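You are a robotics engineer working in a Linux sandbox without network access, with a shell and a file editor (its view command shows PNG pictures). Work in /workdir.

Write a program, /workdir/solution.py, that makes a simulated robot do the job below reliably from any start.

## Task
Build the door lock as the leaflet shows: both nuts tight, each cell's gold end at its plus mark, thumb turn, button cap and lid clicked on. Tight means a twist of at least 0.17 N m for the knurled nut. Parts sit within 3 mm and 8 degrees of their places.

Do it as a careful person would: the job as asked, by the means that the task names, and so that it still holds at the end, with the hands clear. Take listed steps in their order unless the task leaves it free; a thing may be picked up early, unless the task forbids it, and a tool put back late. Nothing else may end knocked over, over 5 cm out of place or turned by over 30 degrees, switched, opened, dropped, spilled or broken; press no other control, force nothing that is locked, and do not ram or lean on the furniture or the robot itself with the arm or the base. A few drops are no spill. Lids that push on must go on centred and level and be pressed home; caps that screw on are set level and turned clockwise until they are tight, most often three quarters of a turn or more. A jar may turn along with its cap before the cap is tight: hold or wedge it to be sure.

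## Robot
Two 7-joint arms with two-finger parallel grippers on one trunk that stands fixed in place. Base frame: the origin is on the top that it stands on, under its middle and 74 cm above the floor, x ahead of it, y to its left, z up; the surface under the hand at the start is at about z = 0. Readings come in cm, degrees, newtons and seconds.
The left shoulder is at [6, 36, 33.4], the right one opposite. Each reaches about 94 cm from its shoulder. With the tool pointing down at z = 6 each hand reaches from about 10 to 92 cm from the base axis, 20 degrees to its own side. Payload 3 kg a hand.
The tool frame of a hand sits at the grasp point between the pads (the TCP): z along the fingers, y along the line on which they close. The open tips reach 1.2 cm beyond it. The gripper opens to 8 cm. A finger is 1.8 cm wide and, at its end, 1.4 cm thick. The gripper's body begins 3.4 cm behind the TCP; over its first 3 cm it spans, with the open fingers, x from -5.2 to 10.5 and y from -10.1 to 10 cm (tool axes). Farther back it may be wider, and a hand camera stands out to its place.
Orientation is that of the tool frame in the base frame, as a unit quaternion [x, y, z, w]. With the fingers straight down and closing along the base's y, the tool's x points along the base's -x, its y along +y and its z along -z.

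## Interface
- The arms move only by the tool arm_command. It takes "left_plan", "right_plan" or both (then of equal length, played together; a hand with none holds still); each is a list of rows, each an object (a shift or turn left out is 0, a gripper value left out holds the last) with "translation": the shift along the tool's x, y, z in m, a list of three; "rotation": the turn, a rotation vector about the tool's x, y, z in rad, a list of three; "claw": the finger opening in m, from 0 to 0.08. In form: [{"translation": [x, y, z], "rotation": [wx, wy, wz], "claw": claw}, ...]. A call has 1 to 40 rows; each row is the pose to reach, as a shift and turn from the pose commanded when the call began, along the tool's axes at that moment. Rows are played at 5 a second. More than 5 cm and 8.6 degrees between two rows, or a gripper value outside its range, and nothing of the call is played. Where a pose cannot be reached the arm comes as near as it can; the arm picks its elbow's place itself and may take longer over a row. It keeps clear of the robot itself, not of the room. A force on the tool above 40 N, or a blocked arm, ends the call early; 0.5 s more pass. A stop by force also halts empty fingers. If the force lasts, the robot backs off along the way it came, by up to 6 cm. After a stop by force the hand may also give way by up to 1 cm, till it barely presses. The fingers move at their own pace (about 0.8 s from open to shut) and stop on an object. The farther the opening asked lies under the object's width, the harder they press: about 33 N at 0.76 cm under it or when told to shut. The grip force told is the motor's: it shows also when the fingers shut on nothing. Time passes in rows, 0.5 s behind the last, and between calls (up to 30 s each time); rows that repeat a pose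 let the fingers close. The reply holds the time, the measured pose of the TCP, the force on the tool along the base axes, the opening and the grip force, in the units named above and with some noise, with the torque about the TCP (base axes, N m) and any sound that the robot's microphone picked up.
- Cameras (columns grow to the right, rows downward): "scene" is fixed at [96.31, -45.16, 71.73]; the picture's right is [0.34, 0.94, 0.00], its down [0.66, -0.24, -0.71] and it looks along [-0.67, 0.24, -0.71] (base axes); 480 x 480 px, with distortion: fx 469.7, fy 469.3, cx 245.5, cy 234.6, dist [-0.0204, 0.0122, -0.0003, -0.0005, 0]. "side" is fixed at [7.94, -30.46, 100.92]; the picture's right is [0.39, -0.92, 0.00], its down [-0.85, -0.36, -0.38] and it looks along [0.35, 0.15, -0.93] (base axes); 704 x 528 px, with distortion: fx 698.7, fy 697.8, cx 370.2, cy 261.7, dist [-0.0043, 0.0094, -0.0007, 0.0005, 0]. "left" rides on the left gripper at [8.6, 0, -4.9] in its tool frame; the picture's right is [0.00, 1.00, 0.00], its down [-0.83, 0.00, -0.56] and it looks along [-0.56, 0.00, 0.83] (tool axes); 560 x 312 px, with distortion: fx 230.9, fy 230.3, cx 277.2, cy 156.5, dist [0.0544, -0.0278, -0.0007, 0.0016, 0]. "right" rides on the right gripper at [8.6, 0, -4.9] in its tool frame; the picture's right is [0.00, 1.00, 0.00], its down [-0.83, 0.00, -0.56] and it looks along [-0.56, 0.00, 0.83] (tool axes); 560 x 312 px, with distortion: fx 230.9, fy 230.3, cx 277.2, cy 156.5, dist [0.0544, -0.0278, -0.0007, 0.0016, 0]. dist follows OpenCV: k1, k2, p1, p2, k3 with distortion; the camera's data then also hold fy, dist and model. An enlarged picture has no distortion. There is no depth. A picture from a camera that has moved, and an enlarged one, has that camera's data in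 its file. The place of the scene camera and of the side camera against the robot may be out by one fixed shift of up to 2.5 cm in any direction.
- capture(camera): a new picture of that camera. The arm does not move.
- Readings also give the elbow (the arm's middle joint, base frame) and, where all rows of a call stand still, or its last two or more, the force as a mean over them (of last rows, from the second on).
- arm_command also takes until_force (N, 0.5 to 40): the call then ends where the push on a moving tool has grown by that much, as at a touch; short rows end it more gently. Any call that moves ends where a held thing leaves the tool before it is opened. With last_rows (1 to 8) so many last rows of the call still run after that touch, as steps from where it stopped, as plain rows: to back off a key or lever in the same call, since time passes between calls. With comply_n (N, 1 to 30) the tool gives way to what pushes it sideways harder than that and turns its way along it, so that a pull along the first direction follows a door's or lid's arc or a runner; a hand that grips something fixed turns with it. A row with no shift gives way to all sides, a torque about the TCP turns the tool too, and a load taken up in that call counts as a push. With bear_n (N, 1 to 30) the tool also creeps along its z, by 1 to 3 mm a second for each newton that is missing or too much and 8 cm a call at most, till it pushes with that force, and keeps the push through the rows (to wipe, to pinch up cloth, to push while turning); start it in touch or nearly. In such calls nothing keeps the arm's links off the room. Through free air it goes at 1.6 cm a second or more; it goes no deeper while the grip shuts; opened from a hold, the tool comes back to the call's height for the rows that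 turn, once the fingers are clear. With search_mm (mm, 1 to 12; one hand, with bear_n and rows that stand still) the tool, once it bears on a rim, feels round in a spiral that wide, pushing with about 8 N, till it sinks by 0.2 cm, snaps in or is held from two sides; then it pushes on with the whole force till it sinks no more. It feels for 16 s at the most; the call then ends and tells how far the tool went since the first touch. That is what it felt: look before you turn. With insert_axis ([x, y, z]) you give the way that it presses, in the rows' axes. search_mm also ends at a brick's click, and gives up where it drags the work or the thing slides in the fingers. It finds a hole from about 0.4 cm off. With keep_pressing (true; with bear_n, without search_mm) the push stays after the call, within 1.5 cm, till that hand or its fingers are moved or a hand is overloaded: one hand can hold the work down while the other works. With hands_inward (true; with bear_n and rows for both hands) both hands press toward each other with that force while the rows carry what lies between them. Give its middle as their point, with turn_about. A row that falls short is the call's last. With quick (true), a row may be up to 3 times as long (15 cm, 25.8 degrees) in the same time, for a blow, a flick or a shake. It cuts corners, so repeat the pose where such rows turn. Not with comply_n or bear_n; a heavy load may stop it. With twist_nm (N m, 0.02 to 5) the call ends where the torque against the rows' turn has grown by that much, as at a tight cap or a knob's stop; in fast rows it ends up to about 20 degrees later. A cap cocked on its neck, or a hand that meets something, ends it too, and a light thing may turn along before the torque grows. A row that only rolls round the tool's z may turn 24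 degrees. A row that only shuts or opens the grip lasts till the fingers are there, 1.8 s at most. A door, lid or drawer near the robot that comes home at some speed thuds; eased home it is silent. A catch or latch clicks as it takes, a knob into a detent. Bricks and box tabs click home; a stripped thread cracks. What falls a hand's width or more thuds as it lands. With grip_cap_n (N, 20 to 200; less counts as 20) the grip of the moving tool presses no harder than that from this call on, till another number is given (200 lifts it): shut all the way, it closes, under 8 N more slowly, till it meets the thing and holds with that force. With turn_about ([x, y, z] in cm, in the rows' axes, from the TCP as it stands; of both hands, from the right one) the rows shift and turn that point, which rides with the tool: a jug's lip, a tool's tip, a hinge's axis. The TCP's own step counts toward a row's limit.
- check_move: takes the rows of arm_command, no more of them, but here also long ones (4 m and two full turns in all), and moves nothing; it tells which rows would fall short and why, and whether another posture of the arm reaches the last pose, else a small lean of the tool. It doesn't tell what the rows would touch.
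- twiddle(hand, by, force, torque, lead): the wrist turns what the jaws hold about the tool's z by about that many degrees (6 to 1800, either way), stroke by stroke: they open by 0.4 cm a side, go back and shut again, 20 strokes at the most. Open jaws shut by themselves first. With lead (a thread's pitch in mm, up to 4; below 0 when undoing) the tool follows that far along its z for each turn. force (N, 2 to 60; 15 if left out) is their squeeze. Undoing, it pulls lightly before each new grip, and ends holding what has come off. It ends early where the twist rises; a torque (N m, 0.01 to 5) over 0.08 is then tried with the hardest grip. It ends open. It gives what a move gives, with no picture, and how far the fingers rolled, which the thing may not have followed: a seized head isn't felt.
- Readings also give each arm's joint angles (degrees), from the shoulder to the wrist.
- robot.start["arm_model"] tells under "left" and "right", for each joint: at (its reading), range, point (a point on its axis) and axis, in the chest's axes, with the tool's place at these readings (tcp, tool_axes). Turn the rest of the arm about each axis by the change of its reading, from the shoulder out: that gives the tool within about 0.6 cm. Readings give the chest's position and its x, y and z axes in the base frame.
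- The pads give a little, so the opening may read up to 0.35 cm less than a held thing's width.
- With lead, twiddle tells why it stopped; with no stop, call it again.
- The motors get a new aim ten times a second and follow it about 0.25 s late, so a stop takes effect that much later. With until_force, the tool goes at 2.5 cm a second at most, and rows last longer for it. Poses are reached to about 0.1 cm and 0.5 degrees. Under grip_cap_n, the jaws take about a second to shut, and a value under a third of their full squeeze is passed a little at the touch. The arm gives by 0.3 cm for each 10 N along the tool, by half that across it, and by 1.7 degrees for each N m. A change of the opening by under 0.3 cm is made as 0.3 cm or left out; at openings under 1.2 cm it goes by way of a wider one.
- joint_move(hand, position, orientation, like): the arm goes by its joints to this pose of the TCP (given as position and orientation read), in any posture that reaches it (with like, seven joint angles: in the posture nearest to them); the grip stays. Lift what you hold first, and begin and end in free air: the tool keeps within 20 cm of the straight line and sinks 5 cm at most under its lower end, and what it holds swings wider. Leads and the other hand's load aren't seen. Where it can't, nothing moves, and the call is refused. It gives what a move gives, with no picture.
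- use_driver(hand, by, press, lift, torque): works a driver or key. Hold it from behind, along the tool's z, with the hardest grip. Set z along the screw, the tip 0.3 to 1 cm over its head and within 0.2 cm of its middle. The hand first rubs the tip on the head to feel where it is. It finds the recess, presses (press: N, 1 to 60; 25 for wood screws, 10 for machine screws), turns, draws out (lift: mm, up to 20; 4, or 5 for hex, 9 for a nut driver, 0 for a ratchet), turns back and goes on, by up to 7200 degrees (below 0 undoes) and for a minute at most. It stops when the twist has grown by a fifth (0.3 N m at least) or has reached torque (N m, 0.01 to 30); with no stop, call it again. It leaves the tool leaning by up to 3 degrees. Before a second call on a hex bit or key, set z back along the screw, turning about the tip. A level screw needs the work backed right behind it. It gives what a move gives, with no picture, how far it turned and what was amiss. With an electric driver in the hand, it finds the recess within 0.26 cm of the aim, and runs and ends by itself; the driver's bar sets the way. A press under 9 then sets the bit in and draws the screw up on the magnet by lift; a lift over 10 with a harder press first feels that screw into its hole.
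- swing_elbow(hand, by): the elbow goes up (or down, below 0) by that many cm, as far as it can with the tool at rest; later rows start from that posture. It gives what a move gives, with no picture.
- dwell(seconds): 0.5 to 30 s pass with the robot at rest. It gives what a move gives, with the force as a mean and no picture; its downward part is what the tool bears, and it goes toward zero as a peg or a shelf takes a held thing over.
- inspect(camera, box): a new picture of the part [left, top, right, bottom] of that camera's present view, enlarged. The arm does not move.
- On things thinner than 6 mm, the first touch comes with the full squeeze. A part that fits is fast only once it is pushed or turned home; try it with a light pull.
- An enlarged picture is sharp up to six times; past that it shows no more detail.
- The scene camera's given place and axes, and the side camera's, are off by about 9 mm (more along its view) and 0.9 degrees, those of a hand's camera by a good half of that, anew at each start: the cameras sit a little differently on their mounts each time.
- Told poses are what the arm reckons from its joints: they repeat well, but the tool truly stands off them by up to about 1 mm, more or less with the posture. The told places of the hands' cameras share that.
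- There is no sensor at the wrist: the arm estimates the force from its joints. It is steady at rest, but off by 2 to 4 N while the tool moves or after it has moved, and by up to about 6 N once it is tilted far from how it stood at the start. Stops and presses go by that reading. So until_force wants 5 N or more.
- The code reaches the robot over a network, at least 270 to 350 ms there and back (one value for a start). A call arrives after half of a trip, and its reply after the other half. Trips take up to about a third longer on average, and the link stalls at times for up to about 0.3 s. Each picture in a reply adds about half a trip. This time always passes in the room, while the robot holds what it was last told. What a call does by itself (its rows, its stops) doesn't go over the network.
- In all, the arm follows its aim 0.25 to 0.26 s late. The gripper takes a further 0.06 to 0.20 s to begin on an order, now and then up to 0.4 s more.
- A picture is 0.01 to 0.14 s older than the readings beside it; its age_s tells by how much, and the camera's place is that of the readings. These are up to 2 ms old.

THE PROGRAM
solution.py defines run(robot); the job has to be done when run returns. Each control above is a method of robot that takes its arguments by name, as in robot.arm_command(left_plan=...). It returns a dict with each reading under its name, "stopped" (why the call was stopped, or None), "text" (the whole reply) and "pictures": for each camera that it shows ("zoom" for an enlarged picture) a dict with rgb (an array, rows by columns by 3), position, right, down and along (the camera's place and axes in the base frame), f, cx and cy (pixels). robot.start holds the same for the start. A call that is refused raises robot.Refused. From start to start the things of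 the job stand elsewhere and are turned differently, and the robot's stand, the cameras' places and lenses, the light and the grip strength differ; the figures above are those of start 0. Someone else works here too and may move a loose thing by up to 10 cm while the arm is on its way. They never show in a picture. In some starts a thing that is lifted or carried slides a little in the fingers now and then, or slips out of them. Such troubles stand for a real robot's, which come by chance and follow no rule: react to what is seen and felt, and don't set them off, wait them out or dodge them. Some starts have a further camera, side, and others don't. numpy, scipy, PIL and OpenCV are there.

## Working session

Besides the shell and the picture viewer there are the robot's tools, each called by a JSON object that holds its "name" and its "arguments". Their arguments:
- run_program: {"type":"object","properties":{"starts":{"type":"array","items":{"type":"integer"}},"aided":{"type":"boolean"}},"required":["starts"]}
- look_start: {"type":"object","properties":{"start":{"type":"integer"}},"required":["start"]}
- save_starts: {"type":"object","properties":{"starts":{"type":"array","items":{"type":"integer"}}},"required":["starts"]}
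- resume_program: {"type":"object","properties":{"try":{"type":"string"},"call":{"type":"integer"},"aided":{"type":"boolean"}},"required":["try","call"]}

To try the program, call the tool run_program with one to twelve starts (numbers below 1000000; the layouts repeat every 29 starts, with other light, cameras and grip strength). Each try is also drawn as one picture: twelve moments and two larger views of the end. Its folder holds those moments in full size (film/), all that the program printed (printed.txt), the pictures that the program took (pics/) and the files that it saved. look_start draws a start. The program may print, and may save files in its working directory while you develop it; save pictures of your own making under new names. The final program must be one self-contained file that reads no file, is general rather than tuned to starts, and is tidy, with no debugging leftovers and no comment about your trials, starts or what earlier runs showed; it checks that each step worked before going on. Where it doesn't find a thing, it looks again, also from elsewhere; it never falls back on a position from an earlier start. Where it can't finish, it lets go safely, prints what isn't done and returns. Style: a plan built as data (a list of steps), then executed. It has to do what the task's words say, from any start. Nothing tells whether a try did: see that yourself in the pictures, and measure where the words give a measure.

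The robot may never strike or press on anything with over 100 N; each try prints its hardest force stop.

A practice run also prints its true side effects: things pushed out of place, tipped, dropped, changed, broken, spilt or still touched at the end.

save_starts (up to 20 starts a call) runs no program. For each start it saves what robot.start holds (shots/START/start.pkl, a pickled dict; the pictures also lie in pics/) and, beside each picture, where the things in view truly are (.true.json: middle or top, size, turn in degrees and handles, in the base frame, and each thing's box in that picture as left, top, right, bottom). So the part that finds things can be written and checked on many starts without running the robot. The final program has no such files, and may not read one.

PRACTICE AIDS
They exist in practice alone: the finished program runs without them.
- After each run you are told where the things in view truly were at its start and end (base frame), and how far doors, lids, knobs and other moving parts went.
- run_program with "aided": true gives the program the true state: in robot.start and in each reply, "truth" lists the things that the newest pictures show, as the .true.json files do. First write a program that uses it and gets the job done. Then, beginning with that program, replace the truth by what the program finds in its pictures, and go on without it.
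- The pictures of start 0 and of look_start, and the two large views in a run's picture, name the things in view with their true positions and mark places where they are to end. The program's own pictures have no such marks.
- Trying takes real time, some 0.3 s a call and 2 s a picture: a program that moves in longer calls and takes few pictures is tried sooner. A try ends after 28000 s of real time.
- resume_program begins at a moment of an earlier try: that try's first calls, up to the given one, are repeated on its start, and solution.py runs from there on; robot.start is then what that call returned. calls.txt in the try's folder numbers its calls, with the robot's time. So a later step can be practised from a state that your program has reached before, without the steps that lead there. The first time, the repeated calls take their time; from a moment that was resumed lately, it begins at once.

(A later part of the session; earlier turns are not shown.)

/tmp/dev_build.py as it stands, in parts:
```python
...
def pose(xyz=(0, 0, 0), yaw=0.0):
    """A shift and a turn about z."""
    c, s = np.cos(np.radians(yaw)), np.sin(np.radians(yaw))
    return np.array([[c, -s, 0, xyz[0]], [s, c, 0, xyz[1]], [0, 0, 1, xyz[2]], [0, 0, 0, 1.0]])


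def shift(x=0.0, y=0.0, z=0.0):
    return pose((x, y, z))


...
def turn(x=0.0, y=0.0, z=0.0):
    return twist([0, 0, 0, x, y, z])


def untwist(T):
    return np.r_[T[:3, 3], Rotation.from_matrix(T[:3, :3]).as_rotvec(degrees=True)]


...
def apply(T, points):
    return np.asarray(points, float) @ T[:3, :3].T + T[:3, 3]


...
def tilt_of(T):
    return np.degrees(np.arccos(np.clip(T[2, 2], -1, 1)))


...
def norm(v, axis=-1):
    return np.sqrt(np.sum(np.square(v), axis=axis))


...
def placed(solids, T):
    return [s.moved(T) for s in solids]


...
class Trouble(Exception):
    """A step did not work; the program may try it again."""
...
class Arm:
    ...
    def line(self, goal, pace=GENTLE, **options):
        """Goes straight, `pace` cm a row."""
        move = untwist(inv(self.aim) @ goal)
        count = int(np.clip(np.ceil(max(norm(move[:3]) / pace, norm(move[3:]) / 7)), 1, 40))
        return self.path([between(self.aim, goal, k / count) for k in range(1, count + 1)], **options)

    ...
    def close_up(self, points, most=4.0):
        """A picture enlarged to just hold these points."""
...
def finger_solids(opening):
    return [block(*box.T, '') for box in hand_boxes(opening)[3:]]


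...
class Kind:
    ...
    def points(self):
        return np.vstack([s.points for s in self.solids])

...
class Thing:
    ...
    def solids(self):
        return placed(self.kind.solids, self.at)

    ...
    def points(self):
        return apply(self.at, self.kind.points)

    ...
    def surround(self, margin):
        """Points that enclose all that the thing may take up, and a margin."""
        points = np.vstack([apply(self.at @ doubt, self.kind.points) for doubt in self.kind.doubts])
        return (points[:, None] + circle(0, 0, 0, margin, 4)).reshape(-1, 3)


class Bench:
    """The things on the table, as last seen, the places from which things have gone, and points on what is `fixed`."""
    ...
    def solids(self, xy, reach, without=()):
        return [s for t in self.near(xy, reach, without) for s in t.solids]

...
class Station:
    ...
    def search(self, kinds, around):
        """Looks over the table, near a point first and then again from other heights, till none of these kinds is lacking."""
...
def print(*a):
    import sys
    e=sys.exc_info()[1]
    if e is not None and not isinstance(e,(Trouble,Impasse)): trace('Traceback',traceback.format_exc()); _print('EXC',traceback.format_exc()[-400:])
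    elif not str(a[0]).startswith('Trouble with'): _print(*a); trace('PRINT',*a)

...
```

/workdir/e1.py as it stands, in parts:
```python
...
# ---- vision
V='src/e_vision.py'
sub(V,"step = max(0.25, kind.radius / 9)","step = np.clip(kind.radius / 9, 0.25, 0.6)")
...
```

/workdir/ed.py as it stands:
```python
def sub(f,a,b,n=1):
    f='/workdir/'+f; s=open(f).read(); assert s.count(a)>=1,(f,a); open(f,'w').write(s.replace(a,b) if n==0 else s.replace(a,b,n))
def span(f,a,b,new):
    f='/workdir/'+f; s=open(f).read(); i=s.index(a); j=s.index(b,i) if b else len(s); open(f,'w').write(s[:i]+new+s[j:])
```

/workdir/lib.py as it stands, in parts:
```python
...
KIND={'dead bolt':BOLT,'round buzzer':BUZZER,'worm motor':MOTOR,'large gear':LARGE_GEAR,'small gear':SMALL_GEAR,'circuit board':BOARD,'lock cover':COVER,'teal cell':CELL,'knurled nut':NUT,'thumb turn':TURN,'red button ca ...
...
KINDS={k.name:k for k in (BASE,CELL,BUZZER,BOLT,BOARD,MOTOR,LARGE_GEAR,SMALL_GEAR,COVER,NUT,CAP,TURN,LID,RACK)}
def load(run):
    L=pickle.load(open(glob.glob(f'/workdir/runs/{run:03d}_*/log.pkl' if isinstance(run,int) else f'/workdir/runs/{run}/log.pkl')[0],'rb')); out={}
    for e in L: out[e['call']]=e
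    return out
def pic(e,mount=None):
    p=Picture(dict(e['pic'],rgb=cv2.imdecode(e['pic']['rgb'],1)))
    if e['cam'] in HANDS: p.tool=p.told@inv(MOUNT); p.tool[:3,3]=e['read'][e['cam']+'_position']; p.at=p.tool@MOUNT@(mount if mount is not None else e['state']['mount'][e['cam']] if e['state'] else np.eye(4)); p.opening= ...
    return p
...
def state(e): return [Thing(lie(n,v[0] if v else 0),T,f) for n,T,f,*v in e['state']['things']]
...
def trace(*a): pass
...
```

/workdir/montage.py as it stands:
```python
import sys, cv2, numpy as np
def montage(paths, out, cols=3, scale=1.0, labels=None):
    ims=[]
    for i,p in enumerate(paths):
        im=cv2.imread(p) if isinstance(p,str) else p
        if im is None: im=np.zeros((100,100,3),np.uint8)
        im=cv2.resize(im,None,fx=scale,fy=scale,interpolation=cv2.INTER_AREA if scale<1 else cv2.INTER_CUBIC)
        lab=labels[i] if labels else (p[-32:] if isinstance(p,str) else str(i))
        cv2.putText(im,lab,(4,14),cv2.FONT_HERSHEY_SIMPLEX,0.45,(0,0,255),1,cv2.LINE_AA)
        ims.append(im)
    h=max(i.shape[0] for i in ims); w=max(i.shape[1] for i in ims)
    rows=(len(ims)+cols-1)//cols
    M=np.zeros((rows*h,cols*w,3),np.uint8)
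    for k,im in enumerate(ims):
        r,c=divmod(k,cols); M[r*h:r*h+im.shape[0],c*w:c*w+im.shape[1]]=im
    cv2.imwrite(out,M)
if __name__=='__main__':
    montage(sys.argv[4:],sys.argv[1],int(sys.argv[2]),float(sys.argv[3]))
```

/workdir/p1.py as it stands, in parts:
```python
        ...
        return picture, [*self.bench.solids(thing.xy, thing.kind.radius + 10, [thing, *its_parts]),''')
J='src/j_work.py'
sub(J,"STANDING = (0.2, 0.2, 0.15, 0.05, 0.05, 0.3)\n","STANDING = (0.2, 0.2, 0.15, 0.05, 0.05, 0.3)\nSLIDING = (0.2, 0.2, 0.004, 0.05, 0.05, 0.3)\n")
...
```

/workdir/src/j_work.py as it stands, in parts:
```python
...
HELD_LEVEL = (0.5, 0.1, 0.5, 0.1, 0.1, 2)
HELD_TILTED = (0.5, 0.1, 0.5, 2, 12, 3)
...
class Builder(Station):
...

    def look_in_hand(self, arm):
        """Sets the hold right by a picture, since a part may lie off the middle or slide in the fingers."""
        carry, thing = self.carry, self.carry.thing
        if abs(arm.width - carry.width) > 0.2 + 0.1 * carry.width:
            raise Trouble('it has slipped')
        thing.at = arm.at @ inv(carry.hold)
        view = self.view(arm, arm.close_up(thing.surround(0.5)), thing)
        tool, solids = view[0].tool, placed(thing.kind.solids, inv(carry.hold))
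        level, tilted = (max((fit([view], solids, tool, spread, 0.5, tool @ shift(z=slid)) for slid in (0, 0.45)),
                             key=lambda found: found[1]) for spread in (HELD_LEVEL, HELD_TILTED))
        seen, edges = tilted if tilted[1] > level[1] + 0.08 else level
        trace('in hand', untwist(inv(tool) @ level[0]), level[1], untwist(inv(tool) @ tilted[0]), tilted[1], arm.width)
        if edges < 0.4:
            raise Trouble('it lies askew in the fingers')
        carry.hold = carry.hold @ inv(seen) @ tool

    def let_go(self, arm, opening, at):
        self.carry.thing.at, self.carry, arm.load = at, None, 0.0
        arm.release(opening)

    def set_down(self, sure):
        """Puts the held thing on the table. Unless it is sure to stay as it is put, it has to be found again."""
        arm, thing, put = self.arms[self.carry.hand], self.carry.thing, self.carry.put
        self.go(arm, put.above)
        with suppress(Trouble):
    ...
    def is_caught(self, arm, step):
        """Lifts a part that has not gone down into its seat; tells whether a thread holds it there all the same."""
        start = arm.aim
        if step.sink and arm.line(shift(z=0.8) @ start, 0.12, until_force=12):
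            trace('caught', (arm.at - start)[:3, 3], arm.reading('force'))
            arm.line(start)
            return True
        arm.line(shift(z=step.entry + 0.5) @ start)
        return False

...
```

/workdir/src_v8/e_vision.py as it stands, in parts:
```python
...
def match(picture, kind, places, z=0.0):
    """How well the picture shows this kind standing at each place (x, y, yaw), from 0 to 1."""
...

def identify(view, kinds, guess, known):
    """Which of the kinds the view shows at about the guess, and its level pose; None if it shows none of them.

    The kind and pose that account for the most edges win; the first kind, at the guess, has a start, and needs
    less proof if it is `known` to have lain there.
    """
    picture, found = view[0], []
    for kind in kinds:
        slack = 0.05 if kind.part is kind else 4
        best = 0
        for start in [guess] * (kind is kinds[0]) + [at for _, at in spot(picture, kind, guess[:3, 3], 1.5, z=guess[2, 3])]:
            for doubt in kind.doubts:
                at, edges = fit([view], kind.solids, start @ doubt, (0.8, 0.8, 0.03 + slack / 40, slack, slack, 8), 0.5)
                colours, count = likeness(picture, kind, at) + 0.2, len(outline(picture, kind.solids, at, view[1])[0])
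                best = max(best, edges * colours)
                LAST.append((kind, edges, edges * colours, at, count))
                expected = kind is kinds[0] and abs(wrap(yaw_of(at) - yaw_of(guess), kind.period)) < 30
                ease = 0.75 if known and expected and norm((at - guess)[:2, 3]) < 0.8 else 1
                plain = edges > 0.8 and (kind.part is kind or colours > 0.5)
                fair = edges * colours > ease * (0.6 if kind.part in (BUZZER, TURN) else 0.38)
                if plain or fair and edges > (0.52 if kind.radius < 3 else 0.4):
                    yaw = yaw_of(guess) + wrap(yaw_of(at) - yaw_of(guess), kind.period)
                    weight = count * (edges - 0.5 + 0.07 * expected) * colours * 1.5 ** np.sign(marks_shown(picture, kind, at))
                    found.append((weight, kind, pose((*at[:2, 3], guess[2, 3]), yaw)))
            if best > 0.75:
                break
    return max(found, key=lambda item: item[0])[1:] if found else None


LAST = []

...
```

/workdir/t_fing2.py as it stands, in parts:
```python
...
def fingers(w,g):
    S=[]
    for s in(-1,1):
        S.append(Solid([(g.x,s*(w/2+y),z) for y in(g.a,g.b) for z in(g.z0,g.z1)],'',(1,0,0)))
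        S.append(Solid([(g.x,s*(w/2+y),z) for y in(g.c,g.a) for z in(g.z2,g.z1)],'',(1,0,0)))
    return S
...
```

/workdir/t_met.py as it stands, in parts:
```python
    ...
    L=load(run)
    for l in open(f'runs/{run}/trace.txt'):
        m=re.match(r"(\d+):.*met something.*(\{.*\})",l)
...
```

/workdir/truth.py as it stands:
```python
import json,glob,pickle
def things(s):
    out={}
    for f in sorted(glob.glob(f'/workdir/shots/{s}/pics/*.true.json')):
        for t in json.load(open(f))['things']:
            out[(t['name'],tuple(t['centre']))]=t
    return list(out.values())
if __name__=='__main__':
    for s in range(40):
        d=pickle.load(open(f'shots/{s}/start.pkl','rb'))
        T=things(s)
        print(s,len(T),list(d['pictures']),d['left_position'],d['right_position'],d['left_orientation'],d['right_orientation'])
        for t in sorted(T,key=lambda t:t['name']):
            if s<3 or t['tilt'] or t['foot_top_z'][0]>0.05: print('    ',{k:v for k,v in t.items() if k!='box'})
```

```bash
cd /workdir && cat > t_id2.py <<'E'
from lib import *
import re,inspect
src=open('src/e_vision.py').read(); i=src.index('def identify'); j=src.index('LAST = []')
exec(src[i:j].replace('def identify','def identify2').replace("slack = 0.05 if kind.part is kind else 4","slack = 4 if len(kinds) > 1 else 0.05"))
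n=0; res=[0,0]
for run in sys.argv[1:]:
  try: L=load(run)
  except IndexError: continue
  for l in open(f'runs/{run}/trace.txt'):
    m=re.match(r"(\d+): examine (.*?) \[(.*?)\] (\S+) (\S+) \[(.*?)\]",l)
    if not m or int(m[1]) not in L: continue
    tilts=[int(x) for x in re.findall(r"'(\d+):",m[6])]
    if len(set(tilts))<2: continue
    e=L[int(m[1])]; k=KINDS[m[2]]; p=pic(e); g=pose(np.array(m[3].split(),float),float(m[4])); g[2,3]=.5*(g[2,3]>.3)
    th=state(e); me=[t for t in th if t.kind.part is k and norm(t.xy-g[:2,3])<.05]
    b=Bench([t for t in th if t not in me]); first=me[0].kind if me and not me[0].perched else min(k.lies,key=lambda v:abs(tilt_of(v.rest)-tilts[0]))
    kinds=sorted(k.lies,key=lambda v:v is not first)
    view=(p,b.solids(g[:2,3],k.radius+10)+placed(finger_solids(p.opening),p.tool))
    t=min([t for t in e['read'].get('truth',[]) if KIND.get(t['name']) is k],key=lambda t:norm(np.array(t['centre'][:2])-g[:2,3]),default=None)
    if t and (norm(np.array(t['centre'][:2])-g[:2,3])>2.5 or t['centre'][2]>4): t=None
    out=[]
    for f in (identify,identify2):
        r=f(view,kinds,g,bool(me))
        if t is None: good=r is None; d=None
        elif r is None: good=False; d=None
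        else:
            T=r[1]@r[0].rest; mid=apply(T,(k.points.min(0)+k.points.max(0))/2); tl=tilt_of(T); d=norm(mid[:2]-t['centre'][:2]).round(1)
            good=d<.6 and (k is CELL or abs(tl-t.get('tilt',0))<15 or k is BOLT and abs(180-tl-t.get('tilt',0))<15)
        out.append((good,r and round(tilt_of(r[0].rest)),d))
    n+=1; res[0]+=out[0][0]; res[1]+=out[1][0]
    if out[0][0]!=out[1][0]: print(run,m[1],k.name,t and t.get('tilt'),[(bool(a),b,c and float(c)) for a,b,c in out],flush=True)
print(n,res)
E
(timeout 560 python t_id2.py $(cd runs; ls -d 047_* 041_*) > o1.txt 2>&1 &) ; timeout 560 python t_id2.py $(cd runs; ls -d 039_* 040_* 037_start{0,1,14}) > o2.txt 2>&1; sleep 5; cat o1.txt o2.txt
```

```text
039_start41 731 nut 0 [(False, 180, 0.1), (True, 0, 0.1)]
039_start43 739 nut 180 [(True, 180, 0.2), (False, 0, 0.2)]
039_start46 816 lid 0 [(True, 0, 0.2), (False, 180, 0.3)]
039_start47 1031 lid 0 [(False, 180, 0.2), (True, 0, 0.1)]
114 [np.int64(104), np.int64(104)]
```

```bash
cd /workdir && sleep 200; cat o1.txt; python - <<'E'
import re,glob,collections,numpy as np
R=collections.defaultdict(list)
for f in sorted(glob.glob('/workdir/runs/039*/trace.txt')+glob.glob('/workdir/runs/04[017]*/trace.txt')):
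    k=None
    for l in open(f):
        m=re.search(r'== (.*) (direct|relay|righting|clearing|nudging)',l)
        if m: k=m[1]; how=m[2]
        m=re.match(r'(\d+): in hand \[(.*?)\] (\S+) \[(.*?)\] (\S+)',l)
        if m:
            e=max(float(m[3]),float(m[5])); R[k].append(e)
            if e<.62: print(f.split('/')[-2],m[1],k,how,m[3],m[4],m[5])
for k,v in R.items(): print(k,len(v),np.percentile(v,[0,5,25,50]).round(2))
E
```

```text
039_start42 428 large gear direct 0.54 0.25 -0.04 -0.13 3.27 -3.87 -0.12 0.61
039_start47 1003 lid direct 0.34 0.39 0.07 0.09 1.59 2.21 -1.25 0.38
041_start71 332 board relay 0.44 0.10 0.00 0.15 0.20 7.55 0.15 0.52
047_start75 1161 lid direct 0.50 0.47 -0.03 -0.19 -2.98 -0.27 -0.35 0.59
047_start82 504 motor righting 0.52 -0.72 0.11 0.78 -1.58 1.41 -2.31 0.55
047_start82 1241 lid direct 0.44 0.52 -0.07 -0.23 0.06 1.55 3.43 0.45
nut 140 [0.69 0.79 0.86 0.93]
cell 285 [0.76 0.9  0.97 0.99]
buzzer 60 [0.83 0.87 0.91 0.94]
bolt 62 [0.68 0.78 0.82 0.85]
board 73 [0.52 0.77 0.85 0.91]
motor 84 [0.55 0.72 0.83 0.87]
large gear 51 [0.61 0.8  0.82 0.86]
small gear 50 [0.83 0.85 0.89 0.93]
cover 54 [0.73 0.78 0.84 0.87]
button cap 57 [0.95 0.96 0.98 0.99]
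thumb turn 58 [0.77 0.89 0.99 1.  ]
lid 63 [0.38 0.62 0.88 0.91]
```

```bash
cd /workdir && cat o1.txt; pgrep -f t_id2; cat > t_hand.py <<'E'
from lib import *
for a in sys.argv[1:]:
    r,c,name=a.split(':'); e=load(r)[int(c)]; p=pic(e); th=state(e)
    t=min([t for t in th if t.kind.name==name],key=lambda t:norm((t.at-p.tool)[:3,3])); b=Bench(th)
    T=pose(e['read'][e['cam']+'_position']); T[:3,:3]=Rotation.from_quat(e['read'][e['cam']+'_orientation']).as_matrix()
    hold=inv(t.at)@T; view=(p,b.solids(t.xy,t.kind.radius+10,[t])+placed(finger_solids(p.opening),p.tool)); tool=p.tool; solids=placed(t.kind.solids,inv(hold))
    out=[]
    for tip in (0,-15,15,-30,30,-45,45):
      for slid in (0,.45):
        s,ed=fit([view],solids,tool,HELD_TILTED,.5,tool@shift(z=.7)@turn(y=tip)@shift(z=slid-.7)); out.append((round(ed,2),tip,slid,untwist(inv(tool)@s).round(1).tolist()))
    print(a,*sorted(out,reverse=True)[:3],sep='\n   ')
E
python t_hand.py 047_start75:1161:lid 047_start82:1241:lid 039_start47:1003:lid 047_start82:504:motor 041_start71:332:board "039_start42:428:large gear"
```

```text
6094
6098
047_start75:1161:lid
   (0.77, 30, 0.45, [0.1, -0.0, 0.5, -1.3, 28.8, 0.1])
   (0.77, 15, 0.45, [0.1, -0.0, 0.5, -1.3, 28.8, 0.1])
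   (0.73, 30, 0, [0.1, -0.0, 0.3, 1.0, 26.5, 2.0])
047_start82:1241:lid
   (0.83, 30, 0.45, [0.1, -0.1, 0.7, -3.8, 30.5, 0.7])
   (0.83, 15, 0.45, [0.1, -0.1, 0.7, -3.8, 30.5, 0.7])
   (0.74, 30, 0, [0.1, -0.0, 0.6, -6.4, 27.8, -1.3])
039_start47:1003:lid
   (0.91, -15, 0, [0.4, 0.0, 0.1, 0.3, -26.1, -0.4])
   (0.91, -30, 0.45, [0.4, 0.0, 0.1, 0.3, -26.1, -0.4])
   (0.9, -30, 0, [0.4, 0.0, 0.1, 0.4, -26.1, -0.4])
047_start82:504:motor
   (0.65, 15, 0.45, [-0.3, -0.0, 0.5, 0.2, 1.6, 1.5])
   (0.64, -15, 0, [-0.7, 0.1, 0.8, -1.7, 0.2, -1.7])
   (0.63, 30, 0.45, [-0.7, 0.1, 0.8, -1.7, 0.2, -1.7])
041_start71:332:board
   (0.71, 30, 0.45, [-0.2, 0.1, 0.3, 2.5, 9.4, 2.9])
   (0.53, -15, 0, [-0.0, -0.0, 0.2, 0.6, 9.1, 3.5])
   (0.52, 15, 0.45, [0.1, 0.0, 0.1, 0.2, 7.5, 0.2])
039_start42:428:large gear
   (0.63, 15, 0, [0.2, -0.0, -0.1, 3.2, -4.0, -0.2])
   (0.61, 0, 0, [0.2, -0.0, -0.1, 3.3, -3.9, -0.1])
   (0.61, -15, 0, [0.3, -0.1, -0.2, 3.2, -3.4, 0.1])
```

```bash
cd /workdir && cat o1.txt; python - <<'E'
import re,glob,collections,numpy as np
for f in sorted(glob.glob('/workdir/runs/03[79]*/trace.txt')+glob.glob('/workdir/runs/04[017]*/trace.txt')):
    k=None; T=open(f).read().splitlines()
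    for i,l in enumerate(T):
        m=re.search(r'== (.*) (direct|relay|righting|clearing|nudging)',l)
        if m: k=m[1]; how=m[2]
        m=re.match(r'(\d+): in hand \[(.*?)\] (\S+) \[(.*?)\] (\S+)',l)
        if m and float(m[5])>float(m[3])+.08 and abs(float(m[4].split()[4]))>6:
            nxt=next((x for x in T[i+1:] if 'trouble' in x or '==' in x or 'seated' in x),'')
            print(f.split('/')[-2],m[1],k,how,m[3],m[4].split()[4],m[5],'|',nxt[:70])
E
```

```text
037_start0 2207 small gear righting 0.58 -7.54 0.71 | 2214: == small gear righting right 12.74 2.10 24.00 4921.50 daring 0.0
037_start1 1164 board righting 0.41 9.27 0.91 | 1171: == board direct left 5.42 1.40 0.00 2638.80 daring 0.00 
037_start14 786 large gear clearing 0.54 -7.69 0.78 | 793: == large gear righting right 14.31 3.10 40.00 1579.30 daring 0.00
037_start23 1290 button cap clearing 0.69 20.53 0.89 | 1294:    !! trouble: the left hand did not get where it was sent left 
037_start24 205 cell relay 0.77 7.06 0.89 | 209: == cell direct left 14.26 5.00 0.00 376.70 daring 0.00 
037_start25 258 cell relay 0.63 8.26 0.98 | 262: == cell direct left 16.18 5.00 0.00 514.40 daring 0.00 
037_start25 366 cell clearing 0.84 -7.29 0.97 | 375: == cell relay right 13.81 1.40 0.00 747.60 daring 0.00 
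037_start26 1995 lid clearing 0.53 15.95 0.94 | 2002: == lid direct left 24.65 1.20 0.00 4356.90 daring 0.00 
037_start3 308 cell clearing 0.80 -13.67 0.94 | 315: == cell direct left 14.81 5.00 0.00 606.80 daring 0.00 
037_start3 1128 small gear righting 0.67 -7.45 0.78 | 1136: == small gear righting right 14.10 2.10 24.00 2322.10 daring 0.0
039_start47 935 lid direct 0.29 -27.09 0.66 | 938:    !! trouble: the right hand did not get where it was sent  {'ri
039_start47 1008 lid direct 0.41 -25.90 0.65 | 1019: seated [0.02 0.03 -0.13 0.61 0.02 -0.18] 0.43 0.97 0.51 TRUE [-0
039_start48 957 lid direct 0.54 -11.58 0.93 | 970: seated [-0.11 -0.01 0.02 0.21 0.59 -0.36] 0.74 0.93 0.92 TRUE [-0
040_start53 157 cell relay 0.73 7.07 0.92 | 161: == cell direct left 14.22 5.00 0.00 306.10 daring 0.00 
040_start54 235 cell relay 0.59 8.54 0.98 | 239: == cell direct left 16.37 5.00 0.00 424.50 daring 0.00 
047_start75 1218 lid direct 0.48 19.73 0.74 | 1229: seated [0.04 0.00 -0.18 1.36 -0.03 0.80] 0.85 1.00 0.51 TRUE [-0
047_start82 213 cell relay 0.73 7.17 0.92 | 217: == cell direct left 14.16 5.00 0.00 407.20 daring 0.00 
```

```bash
cd /workdir && python - <<'E'
from ed import *
span('src/j_work.py','    def look_in_hand','    def let_go','''    def look_in_hand(self, arm):
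        """Sets the hold right by a picture, since a part may lie off the middle, or slide or tip in the fingers."""
        carry, thing = self.carry, self.carry.thing
        if abs(arm.width - carry.width) > 0.2 + 0.1 * carry.width:
            raise Trouble('it has slipped')
        thing.at = arm.at @ inv(carry.hold)
        view = self.view(arm, arm.close_up(thing.surround(0.5)), thing)
        tool, solids = view[0].tool, placed(thing.kind.solids, inv(carry.hold))

        def best_fit(spread, tips=(0,)):
            starts = (tool @ turn(y=tip) @ shift(z=slid) for tip in tips for slid in (0, 0.45))
            return max((fit([view], solids, tool, spread, 0.5, start) for start in starts), key=lambda found: found[1])

        level, tilted = best_fit(HELD_LEVEL), best_fit(HELD_TILTED)
        if max(level[1], tilted[1]) < 0.7:
            tilted = best_fit(HELD_TILTED, (0, -15, 15, -30, 30))
        seen, edges = tilted if tilted[1] > level[1] + 0.08 else level
        trace('in hand', untwist(inv(tool) @ level[0]), level[1], untwist(inv(tool) @ tilted[0]), tilted[1], arm.width)
        if edges > 0.4:
            carry.hold = carry.hold @ inv(seen) @ tool
        if edges <= 0.4 or tilt_of(inv(seen) @ tool) > 15:
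            raise Trouble('it lies askew in the fingers')

''')
sub('src/j_work.py',"arm.line(shift(z=step.entry + 0.5) @ start)","arm.line(shift(z=step.entry + 2.3) @ start)")
E
cat o1.txt; pgrep -f t_id2; timeout 500 python t_id2.py 047_start82
```

```text
6094
6098
047_start82 1248 lid 8 [(False, 160, 0.1), (True, 0, 0.4)]
047_start82 1285 lid 8 [(False, 180, 0.4), (True, 0, 0.2)]
047_start82 1341 lid 8 [(False, 180, 0.4), (True, 0, 0.1)]
047_start82 1359 lid 8 [(False, 180, 0.5), (True, 0, 0.3)]
047_start82 1404 lid 3 [(False, 180, 0.6), (True, 0, 0.1)]
047_start82 1432 lid 3 [(False, 180, 0.1), (True, 0, 0.1)]
047_start82 1444 lid 3 [(False, 180, 1.4), (True, 0, 0.3)]
047_start82 1463 lid 3 [(False, 180, 0.2), (True, 0, np.float64(0.0))]
047_start82 1474 lid 3 [(False, 180, 0.4), (True, 0, 0.3)]
97 [np.int64(66), np.int64(75)]
```

```bash
cd /workdir && pkill -f t_id2; cat o1.txt; python - <<'E'
from ed import *
sub('src/e_vision.py',"""    picture, found = view[0], []
    for kind in kinds:
        slack = 0.05 if kind.part is kind else 4
""","""    picture, found, slack = view[0], [], 4 if len(kinds) > 1 or kinds[0].part is not kinds[0] else 0.05
    for kind in kinds:
""")
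E
cat src/a_geom.py; sed -n 1,76p src/d_shapes.py; sed -n 176,240p src/d_shapes.py
```

```text
047_start82 1248 lid 8 [(False, 160, 0.1), (True, 0, 0.4)]
047_start82 1285 lid 8 [(False, 180, 0.4), (True, 0, 0.2)]
047_start82 1341 lid 8 [(False, 180, 0.4), (True, 0, 0.1)]
047_start82 1359 lid 8 [(False, 180, 0.5), (True, 0, 0.3)]
"""Builds the door lock of the leaflet with two arms and their hand cameras.

Lengths are in cm and angles in degrees unless a name says otherwise. A pose is a 4 x 4 matrix.
"""
import itertools
from collections import Counter
from contextlib import suppress
from dataclasses import dataclass, replace
from functools import cache, cached_property, partial

import cv2
import numpy as np
from scipy import ndimage
from scipy.spatial import ConvexHull
from scipy.spatial.distance import cdist
from scipy.spatial.transform import Rotation


# ---------------------------------------------------------------- poses

def pose(xyz=(0, 0, 0), yaw=0.0):
    """A shift and a turn about z."""
    c, s = np.cos(np.radians(yaw)), np.sin(np.radians(yaw))
    return np.array([[c, -s, 0, xyz[0]], [s, c, 0, xyz[1]], [0, 0, 1, xyz[2]], [0, 0, 0, 1.0]])


def shift(x=0.0, y=0.0, z=0.0):
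    return pose((x, y, z))


def twist(v):
    """The pose given by three shifts and a rotation vector."""
    T = pose(v[:3])
    T[:3, :3] = cv2.Rodrigues(np.radians(np.array(v[3:6], float)))[0]
    return T


def turn(x=0.0, y=0.0, z=0.0):
    return twist([0, 0, 0, x, y, z])


def untwist(T):
    return np.r_[T[:3, 3], Rotation.from_matrix(T[:3, :3]).as_rotvec(degrees=True)]


def inv(T):
    out = np.eye(4)
    out[:3, :3] = T[:3, :3].T
    out[:3, 3] = -T[:3, :3].T @ T[:3, 3]
    return out


def apply(T, points):
    return np.asarray(points, float) @ T[:3, :3].T + T[:3, 3]


def yaw_of(T):
    return np.degrees(np.arctan2(T[1, 0], T[0, 0]))


def tilt_of(T):
    return np.degrees(np.arccos(np.clip(T[2, 2], -1, 1)))


def wrap(angle, period=360.0):
    return (angle + period / 2) % period - period / 2


def norm(v, axis=-1):
    return np.sqrt(np.sum(np.square(v), axis=axis))


# ---------------------------------------------------------------- shapes

class Solid:
    """A convex piece of one colour. A flat one is a mark on a face that looks along `facing`.

    The outline of a piece that is not `sharp` does not show as a clean edge.
    """

    def __init__(self, points, colour, facing=None, sharp=True):
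        self.points = np.array(points, float)
        self.colour, self.sharp = colour, sharp
        self.facing = None if facing is None else np.array(facing, float)
        self._planes = None

    @property
    def planes(self):
        if self._planes is None:
            self._planes = np.unique(ConvexHull(self.points).equations.round(5), axis=0)
        return self._planes

    def moved(self, T):
        facing = None if self.facing is None else T[:3, :3] @ self.facing
        out = Solid(apply(T, self.points), self.colour, facing, self.sharp)
        if facing is None:
            out._planes = self.planes @ inv(T)
        return out

    def skin(self, spacing):
        """Points on the surface, about `spacing` apart."""
        found = []
        for a, b, c in self.points[ConvexHull(self.points).simplices]:
            n = int(max(norm(b - a), norm(c - a)) / spacing * 1.5) + 1
            u, v = np.nonzero(np.add.outer(np.arange(n + 1), np.arange(n + 1)) <= n)
            found.append(a + np.outer(u / n, b - a) + np.outer(v / n, c - a))
        found = np.vstack(found)
        found = found[np.argsort(-norm(found - self.points.mean(0)))]
        return found[np.unique(np.round(found / spacing), axis=0, return_index=True)[1]]


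def circle(x, y, z, r, n=28):
    a = np.arange(n) * 2 * np.pi / n
    r = r * (1 + (np.pi / n) ** 2 / 3)
    return np.c_[x + r * np.cos(a), y + r * np.sin(a), np.full(n, z, float)]


def block(x, y, z, colour, bevel=0.0):
    """A box between the limits x, y and z, with its edges rounded by `bevel`."""
    inner = np.array(list(itertools.product(*[(lo + bevel, hi - bevel) for lo, hi in (x, y, z)])))
    if not bevel:
        return Solid(inner, colour)
    out = np.sign(inner - inner.mean(0))
    ways = np.array([w for w in itertools.product((0, 1), repeat=3) if any(w)], float)
    ways /= norm(ways)[:, None]
    return Solid((inner[:, None] + bevel * out[:, None] * ways).reshape(-1, 3), colour)


def rod(x, y, z, r, colour, bevel=0.0):
    """An upright cylinder between the heights z, with its top edge cut by `bevel`."""
    rings = [circle(x, y, z[0], r), circle(x, y, z[1] - bevel, r)]
    return Solid(np.vstack(rings + ([circle(x, y, z[1], r - bevel)] if bevel else [])), colour)


def disc(x, y, z, r, colour):
    return Solid(circle(x, y, z, r), colour, (0, 0, 1))


def patch(x, y, z, colour, sharp=True):
    return Solid([(u, v, z) for u in x for v in y], colour, (0, 0, 1), sharp)


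def placed(solids, T):
    return [s.moved(T) for s in solids]


def depth_in(points, solids):
    """How deep each point lies in any of the solids; below 0 outside."""
    return np.max([np.full(len(points), -np.inf)] + [-(points @ s.planes[:, :3].T + s.planes[:, 3]).max(1)
                                                     for s in solids if s.facing is None], axis=0)


def blocked(eye, points, solids):
    """Which of the points are hidden from the eye by any of the solids."""
    rays = points - eye
    lengths = norm(rays)
    hidden = np.zeros(len(points), bool)
    for s in solids:
        if s.facing is not None:
            continue
        middle = s.points.mean(0) - eye
        reach = np.max(norm(s.points - eye - middle))
        near = np.flatnonzero((middle @ middle - (rays @ middle / lengths) ** 2 < reach ** 2) & ~hidden)
        if len(near):
            rate = rays[near] @ s.planes[:, :3].T
            gap = -(s.planes[:, :3] @ eye + s.planes[:, 3] + 0.008)
            t = gap / np.where(np.abs(rate) < 1e-9, 1e-9, rate)
            enter = np.where(rate < -1e-9, t, 0).max(1)
            hidden[near] = enter < np.where(rate < -1e-9, 1, t).min(1).clip(None, 1)
    return hidden


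# ---------------------------------------------------------------- pictures

class Picture:
    """A picture with the model of its camera. `at` is the camera's pose: x right, y down, z ahead.

    A hand's picture also knows the pose of the tool.
    """

    def __init__(self, data):
        self.rgb = data['rgb']
        self.height, self.width = self.rgb.shape[:2]
        self.focal = np.array([data['f'], data.get('fy', data['f'])], float)
        self.centre = np.array([data['cx'], data['cy']], float)
        self.dist = np.array(data.get('dist', np.zeros(5)), float)
        self.told = pose(data['position'])
        axes = np.column_stack([data['right'], data['down'], data['along']])
        self.told[:3, :3] = Rotation.from_matrix(axes).as_matrix()
        self.at, self.tool = self.told, None
        self.shades = {}
        self.known = np.zeros((self.height, self.width), np.float32)

    @cached_property
    def light(self):
        """The picture in linear light, in which blur leaves an edge in its place."""
        return cv2.GaussianBlur((self.rgb.astype(np.float32) / 255) ** 2.2, (0, 0), 0.7)

    def pixels(self, local):
        """Where points in the camera's own frame show."""
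        xy = local[..., :2] / np.maximum(local[..., 2:], 1e-2)
        if self.dist.any():
            k1, k2, p1, p2, _ = self.dist
            x, y = xy[..., 0].clip(-3, 3), xy[..., 1].clip(-3, 3)
            r2 = np.minimum(x * x + y * y, 2.3)
            gain = 1 + k1 * r2 + k2 * r2 * r2
            xy = np.stack([x * gain + 2 * p1 * x * y + p2 * (r2 + 2 * x * x),
                           y * gain + 2 * p2 * x * y + p1 * (r2 + 2 * y * y)], -1)
        return xy * self.focal + self.centre - 0.5

    def project(self, points):
        return self.pixels(apply(inv(self.at), points))

    def inside(self, uv, border=0):
        return np.all((uv >= border) & (uv <= [self.width - 1 - border, self.height - 1 - border]), axis=-1)

    def account_for(self, solids):
        """Marks the pixels that these solids cover as `known`."""
        for solid in solids:
            local = apply(inv(self.at), solid.points)
            if local[:, 2].min() > 1:
                cv2.fillConvexPoly(self.known, cv2.convexHull(np.rint(self.pixels(local)).astype(np.int32)), 1)

    def on_level(self, uv, z):
        """The points at height z that show at these pixels."""
        K = np.array([[self.focal[0], 0, self.centre[0] - 0.5], [0, self.focal[1], self.centre[1] - 0.5], [0, 0, 1]])
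        xy = cv2.undistortPoints(np.array(uv, float).reshape(-1, 1, 2), K, self.dist)[:, 0]
        rays = np.c_[xy, np.ones(len(xy))] @ self.at[:3, :3].T
        return self.at[:3, 3] + rays * ((z - self.at[2, 3]) / np.minimum(rays[:, 2], -1e-3))[:, None]


def tone(light):
    """Brightness with the dark tones spread, for judging contrast."""
    return np.sqrt(255 * light ** (1 / 2.2) + 12)


def sample(image, uv):
    return cv2.remap(image, uv[..., 0].astype(np.float32), uv[..., 1].astype(np.float32), cv2.INTER_LINEAR,
                     borderMode=cv2.BORDER_REPLICATE)


# ---------------------------------------------------------------- the lock and its parts
# A part's frame lies on its underside. The base's frame lies on the table, x toward the bolt, y toward the leaflet.

DECK = 1.6
SLOTS = (-9.0, -7.2, -5.4, -3.6)
STUDS = ((-0.7, 0.5), (9.3, 4.0))
SPINDLE, POST, RING, BOLT_PIN, CRADLE = (4.2, 1.0), (7.1, 1.7), (6.8, 4.25), (6.4, -2.4), (1.0, 3.2)
STEM = (-3.5, -3.6)
ALONG, ACROSS = (0, 180), (90, 270)


def underside(mark):
    return mark.moved(turn(x=180))


def blurred(solid):
    return Solid(solid.points, solid.colour, solid.facing, sharp=False)


def slab(x, y, z, colour, side=None):
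    """A box whose top face shows as a face of its own."""
    return [block(x, y, z, colour if side is None else side), patch(x, y, z[1], colour)]


def peg(x, y, z, r, colour, bevel=0.0, side=None):
    return [rod(x, y, z, r, colour if side is None else side, bevel), disc(x, y, z[1], r - bevel, colour)]


def roller(axis, span, z, r, colour):
    """A cylinder that lies along x (axis 0) or y (axis 1) at height z."""
    return rod(0, 0, span, r, colour).moved(shift(z=z) @ (turn(x=-90) if axis else turn(y=90)))


def base_shape():
    solids = [block((-13.12, 13.61), (-7.37, 7.37), (0, 1.26), 'grey', 0.1)]
    solids += slab((-10.7, 10.72), (-5.91, 5.91), (1.26, DECK), 'steel', '')
    solids += [rod(x, y, (1.26, 1.31), 0.36, '') for x in (-12.19, 12.62) for y in (-6.4, 6.4)]
    solids += [patch((-10.02, -2.55), (-2.55, 2.55), DECK, 'black')]
    solids += [block((x - 0.15, x + 0.15), (-2.55, 2.55), (DECK, 2.26), 'black') for x in np.arange(-9.9, -2, 1.8)]
    for side in (-1, 1):
        section = ((2.95, DECK), (2.95, 2.58), (2.55, DECK), (2.55, 2.32))
        solids.append(Solid([(x, side * y, z) for x in (-10.02, -2.55) for y, z in section], 'black'))
        solids.append(block((9.0, 9.94), sorted(BOLT_PIN[1] + side * np.array([1.05, 1.35])), (DECK, 2.16), ''))
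        end = CRADLE[0] + side * np.array([1.75, 1.45, 0.8])
        solids.append(block(sorted(end[:2]), (1.95, 4.45), (DECK, 1.96), 'black'))
        solids += [block(sorted(end[1:]), y, (DECK, 1.96), 'black') for y in ((1.95, 2.25), (4.15, 4.45))]
        x = 1.3 + side * 1.9
        solids += [rod(x, -4.4, (DECK, 2.17), 0.4, 'gold'), rod(x, -4.4, (2.17, 2.87), 0.176, 'gold', 0.05)]
    solids += [rod(*RING, (DECK, 1.99), 1.05, 'black'), disc(*RING, 1.99, 0.75, '')]
    solids += [block((-0.3, 2.9), (-2.2, -1.7), (DECK, 2.15), 'black')]
    solids += peg(*BOLT_PIN, (DECK, 2.68), 0.3, '', 0.1)
    for at, collar, step, r, top in [(STUDS[0], 0.42, 4.63, 0.295, 5.88), (STUDS[1], 0.42, 4.63, 0.295, 5.88),
                                     (SPINDLE, 0.6, 2.19, 0.295, 6.68), (POST, 0.5, 2.18, 0.245, 3.89)]:
        solids += [rod(*at, (DECK, step), collar, '')] + peg(*at, (step, top), r, '', 0.1)
    return solids


def plus_mark(slot, end):
    """Points on the gold plate that marks the plus end of a slot, if it is at this end."""
    return [(slot + x, y * end, DECK) for x in (-0.38, 0.38) for y in (1.28, 2.12)]


def gear_shape(root, hub, bore, colour):
    return ([blurred(rod(0, 0, (0, 0.55), root + 0.13, colour)), disc(0, 0, 0.6, root, colour)]
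            + peg(0, 0, (0.6, 1.6), hub, colour) + [disc(0, 0, 1.6, bore, '')]
            + [underside(disc(0, 0, 0, root, colour)), underside(disc(0, 0, 0, bore, ''))])


def finger_marks(opening):
    """The sides of both fingers that face the camera, in the tool frame."""
    return [Solid([(0.87, side * (opening / 2 + y), z) for y in span for z in (-0.545, 1.115)], colour, (1, 0, 0))
            for side in (-1, 1) for span, colour in (((0.0, 0.936), 'black'), ((0.936, 1.433), 'white'))]



    @cached_property
    def lift(self):
        """The height of the hand at which the part clears the lock."""
        return 11 + self.height + self.radius / 7

    @cached_property
    def core(self):
        """Points all through the inside."""
        spans = zip(self.points.min(0), self.points.max(0))
        grid = np.array(list(itertools.product(*(np.linspace(low, high, 13) for low, high in spans))))
        return grid[depth_in(grid, self.solids) > 0.05]

    @cached_property
    def skin(self):
        """Points all over the surface."""
        return np.vstack([s.skin(0.25 + self.radius / 40) for s in self.solids if s.facing is None])


ROUND = 15
EITHER_WAY = (np.eye(4), turn(z=180))
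SIDE, OVER = turn(x=90), turn(x=180)
BASE = Kind('base', base_shape())
CELL = Kind('cell', [roller(1, (-2.5, 0.9), 0.7, 0.7, 'teal'), roller(1, (0.9, 2.36), 0.7, 0.7, 'gold'),
                     roller(1, (2.36, 2.5), 0.7, 0.22, '')],
            360, (Grip((0, 0, 0.75), 0.35, 5.0, fits=True), Grip((0, 0, 0.75), 0.25, 1.4, ACROSS),
                  *(Grip((0, y, 0.7), 0.48, 1.4, ACROSS) for y in (0, 1.4, -1.4))), EITHER_WAY, (SIDE,))
BUZZER = Kind('buzzer', [*peg(0, 0, (0, 1.3), 0.69, 'dark'), disc(0, 0, 1.3, 0.14, ''), underside(disc(0, 0, 0, 0.69, 'dark'))],
              ROUND, (Grip((0, 0, 1.02), 0.32, 1.4, fits=True), *(Grip((0, 0, z), 0.55, 1.4) for z in (0.75, 0.4))),
              falls=(SIDE, OVER))
BOLT = Kind('bolt', slab((-3.17, 1.86), (-1, 1), (0, 1.2), 'steel')
            + [block((1.86, 3.2), (-0.98, 0.98), (0, 1.3), 'gold', 0.2), disc(-2.14, 0, 1.2, 0.38, ''),
               underside(disc(-2.14, 0, 0, 0.38, ''))],
            360, (Grip((-0.65, 0, 0.7), 0.4, 2.0, fits=True), Grip((-0.5, 0, 0.9), 0.3, 2.0, fits=True),
                  Grip((0, 0, 0.95), 0.3, 6.4, ACROSS, True), Grip((-2, 0, 1.0), 0.3, 2.0, fits=True), Grip((1.5, 0, 0.7), 0.4, 2.0)),
            EITHER_WAY, (SIDE, turn(y=90), turn(y=-90)))
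BOARD = Kind('board', slab((-2.49, 2.49), (-1.79, 1.79), (0, 0.17), 'board')
             + [block((-0.95, 0.95), (-0.9, 0.5), (0.17, 1.6), 'blue', 0.08),
                block((1.55, 2.24), (0.2, 1.4), (0.17, 0.67), 'white'),
                block((-2.15, -1.25), (0.35, 1.25), (0.17, 0.33), 'black')]
             + [mark for x in (-1.9, 1.9) for mark in (disc(x, -1.18, 0.17, 0.26, ''), underside(disc(x, 1.18, 0, 0.26, '')))],
             360, (Grip((0, -0.2, 1.1), 0.55, 1.4, fits=True), Grip((0, -0.2, 1.25), 0.4, 1.9, ACROSS),
                   Grip((0, 0, 0.1), 0.5, 3.6), Grip((0, 0, 0.1), 0.5, 5.0, ACROSS)),
             falls=(OVER, turn(x=-145), turn(x=123)))
MOTOR = Kind('motor', [block((-1.4, 1.4), (-0.89, 0.89), (0, 1.7), 'steel', 0.28), patch((-1.19, -0.6), (-0.6, 0.6), 1.71, 'red'),
                       roller(0, (1.4, 2.0), 0.88, 0.15, ''), roller(0, (2.0, 3.63), 0.88, 0.36, 'white')],
             360, (Grip((0.1, 0, 1.0), 0.4, 1.8, fits=True), Grip((1.1, 0, 0.88), 0.55, 5.0, ACROSS),
                   Grip((0, 0, 0.85), 0.55, 1.8)), falls=(SIDE, turn(x=-90), OVER, turn(y=-90)))
LARGE_GEAR = Kind('large gear', gear_shape(1.65, 0.85, 0.34, 'white'),
                  ROUND, (Grip((0, 0, 1.25), 0.47, 1.7, fits=True), Grip((0, 0, 0.35), 0.5, 3.1)),
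                  falls=(SIDE, turn(x=124), OVER))
SMALL_GEAR = Kind('small gear', gear_shape(1.07, 0.65, 0.29, 'orange'),
                  ROUND, (Grip((0, 0, 1.25), 0.43, 1.3, fits=True), Grip((0, 0, 0.35), 0.5, 2.1)), falls=(turn(x=112), OVER))
COVER = Kind('cover', slab((-6.29, 6.29), (-5.79, 5.79), (0, 3.4), 'steel', '')
             + peg(-0.1, 1, (3.4, 4.5), 2.1, 'steel', side='') + [disc(-0.1, 1, 4.5, 0.38, '')]
             + [disc(x - 4.3, y, 3.4, 0.4, '') for x, y in STUDS] + peg(*STEM, (3.4, 4.0), 0.4, '', 0.08),
             360, (Grip((-0.1, 1, 4.1), 0.52, 4.2, tuple(np.arange(22.5, 360, 45)), True),),
             tuple(turn(z=yaw) for yaw in range(0, 360, 90)))
NUT = Kind('nut', [blurred(rod(0, 0, (0, 0.37), 0.72, 'gold')), rod(0, 0, (0.35, 1.34), 1.215, 'gold'),
                   disc(0, 0, 1.4, 1.19, 'gold'), disc(0, 0, 1.4, 0.317, ''),
                   underside(disc(0, 0, -0.33, 1.19, 'gold')), underside(disc(0, 0, 0, 0.317, ''))],
           ROUND, (Grip((0, 0, 0.85), 0.45, 2.4, fits=True), Grip((0, 0, 0.6), 0.55, 2.4)), falls=(shift(z=-0.2) @ SIDE, OVER))
CAP = Kind('button cap', peg(0, 0, (0, 1.2), 0.945, 'red', 0.1)
           + [underside(disc(0, 0, 0, 0.945, 'red')), underside(disc(0, 0, 0, 0.44, ''))],
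           ROUND, (Grip((0, 0, 0.7), 0.42, 1.9, fits=True), Grip((0, 0, 0.35), 0.55, 1.9)), falls=(turn(x=84), OVER))
```

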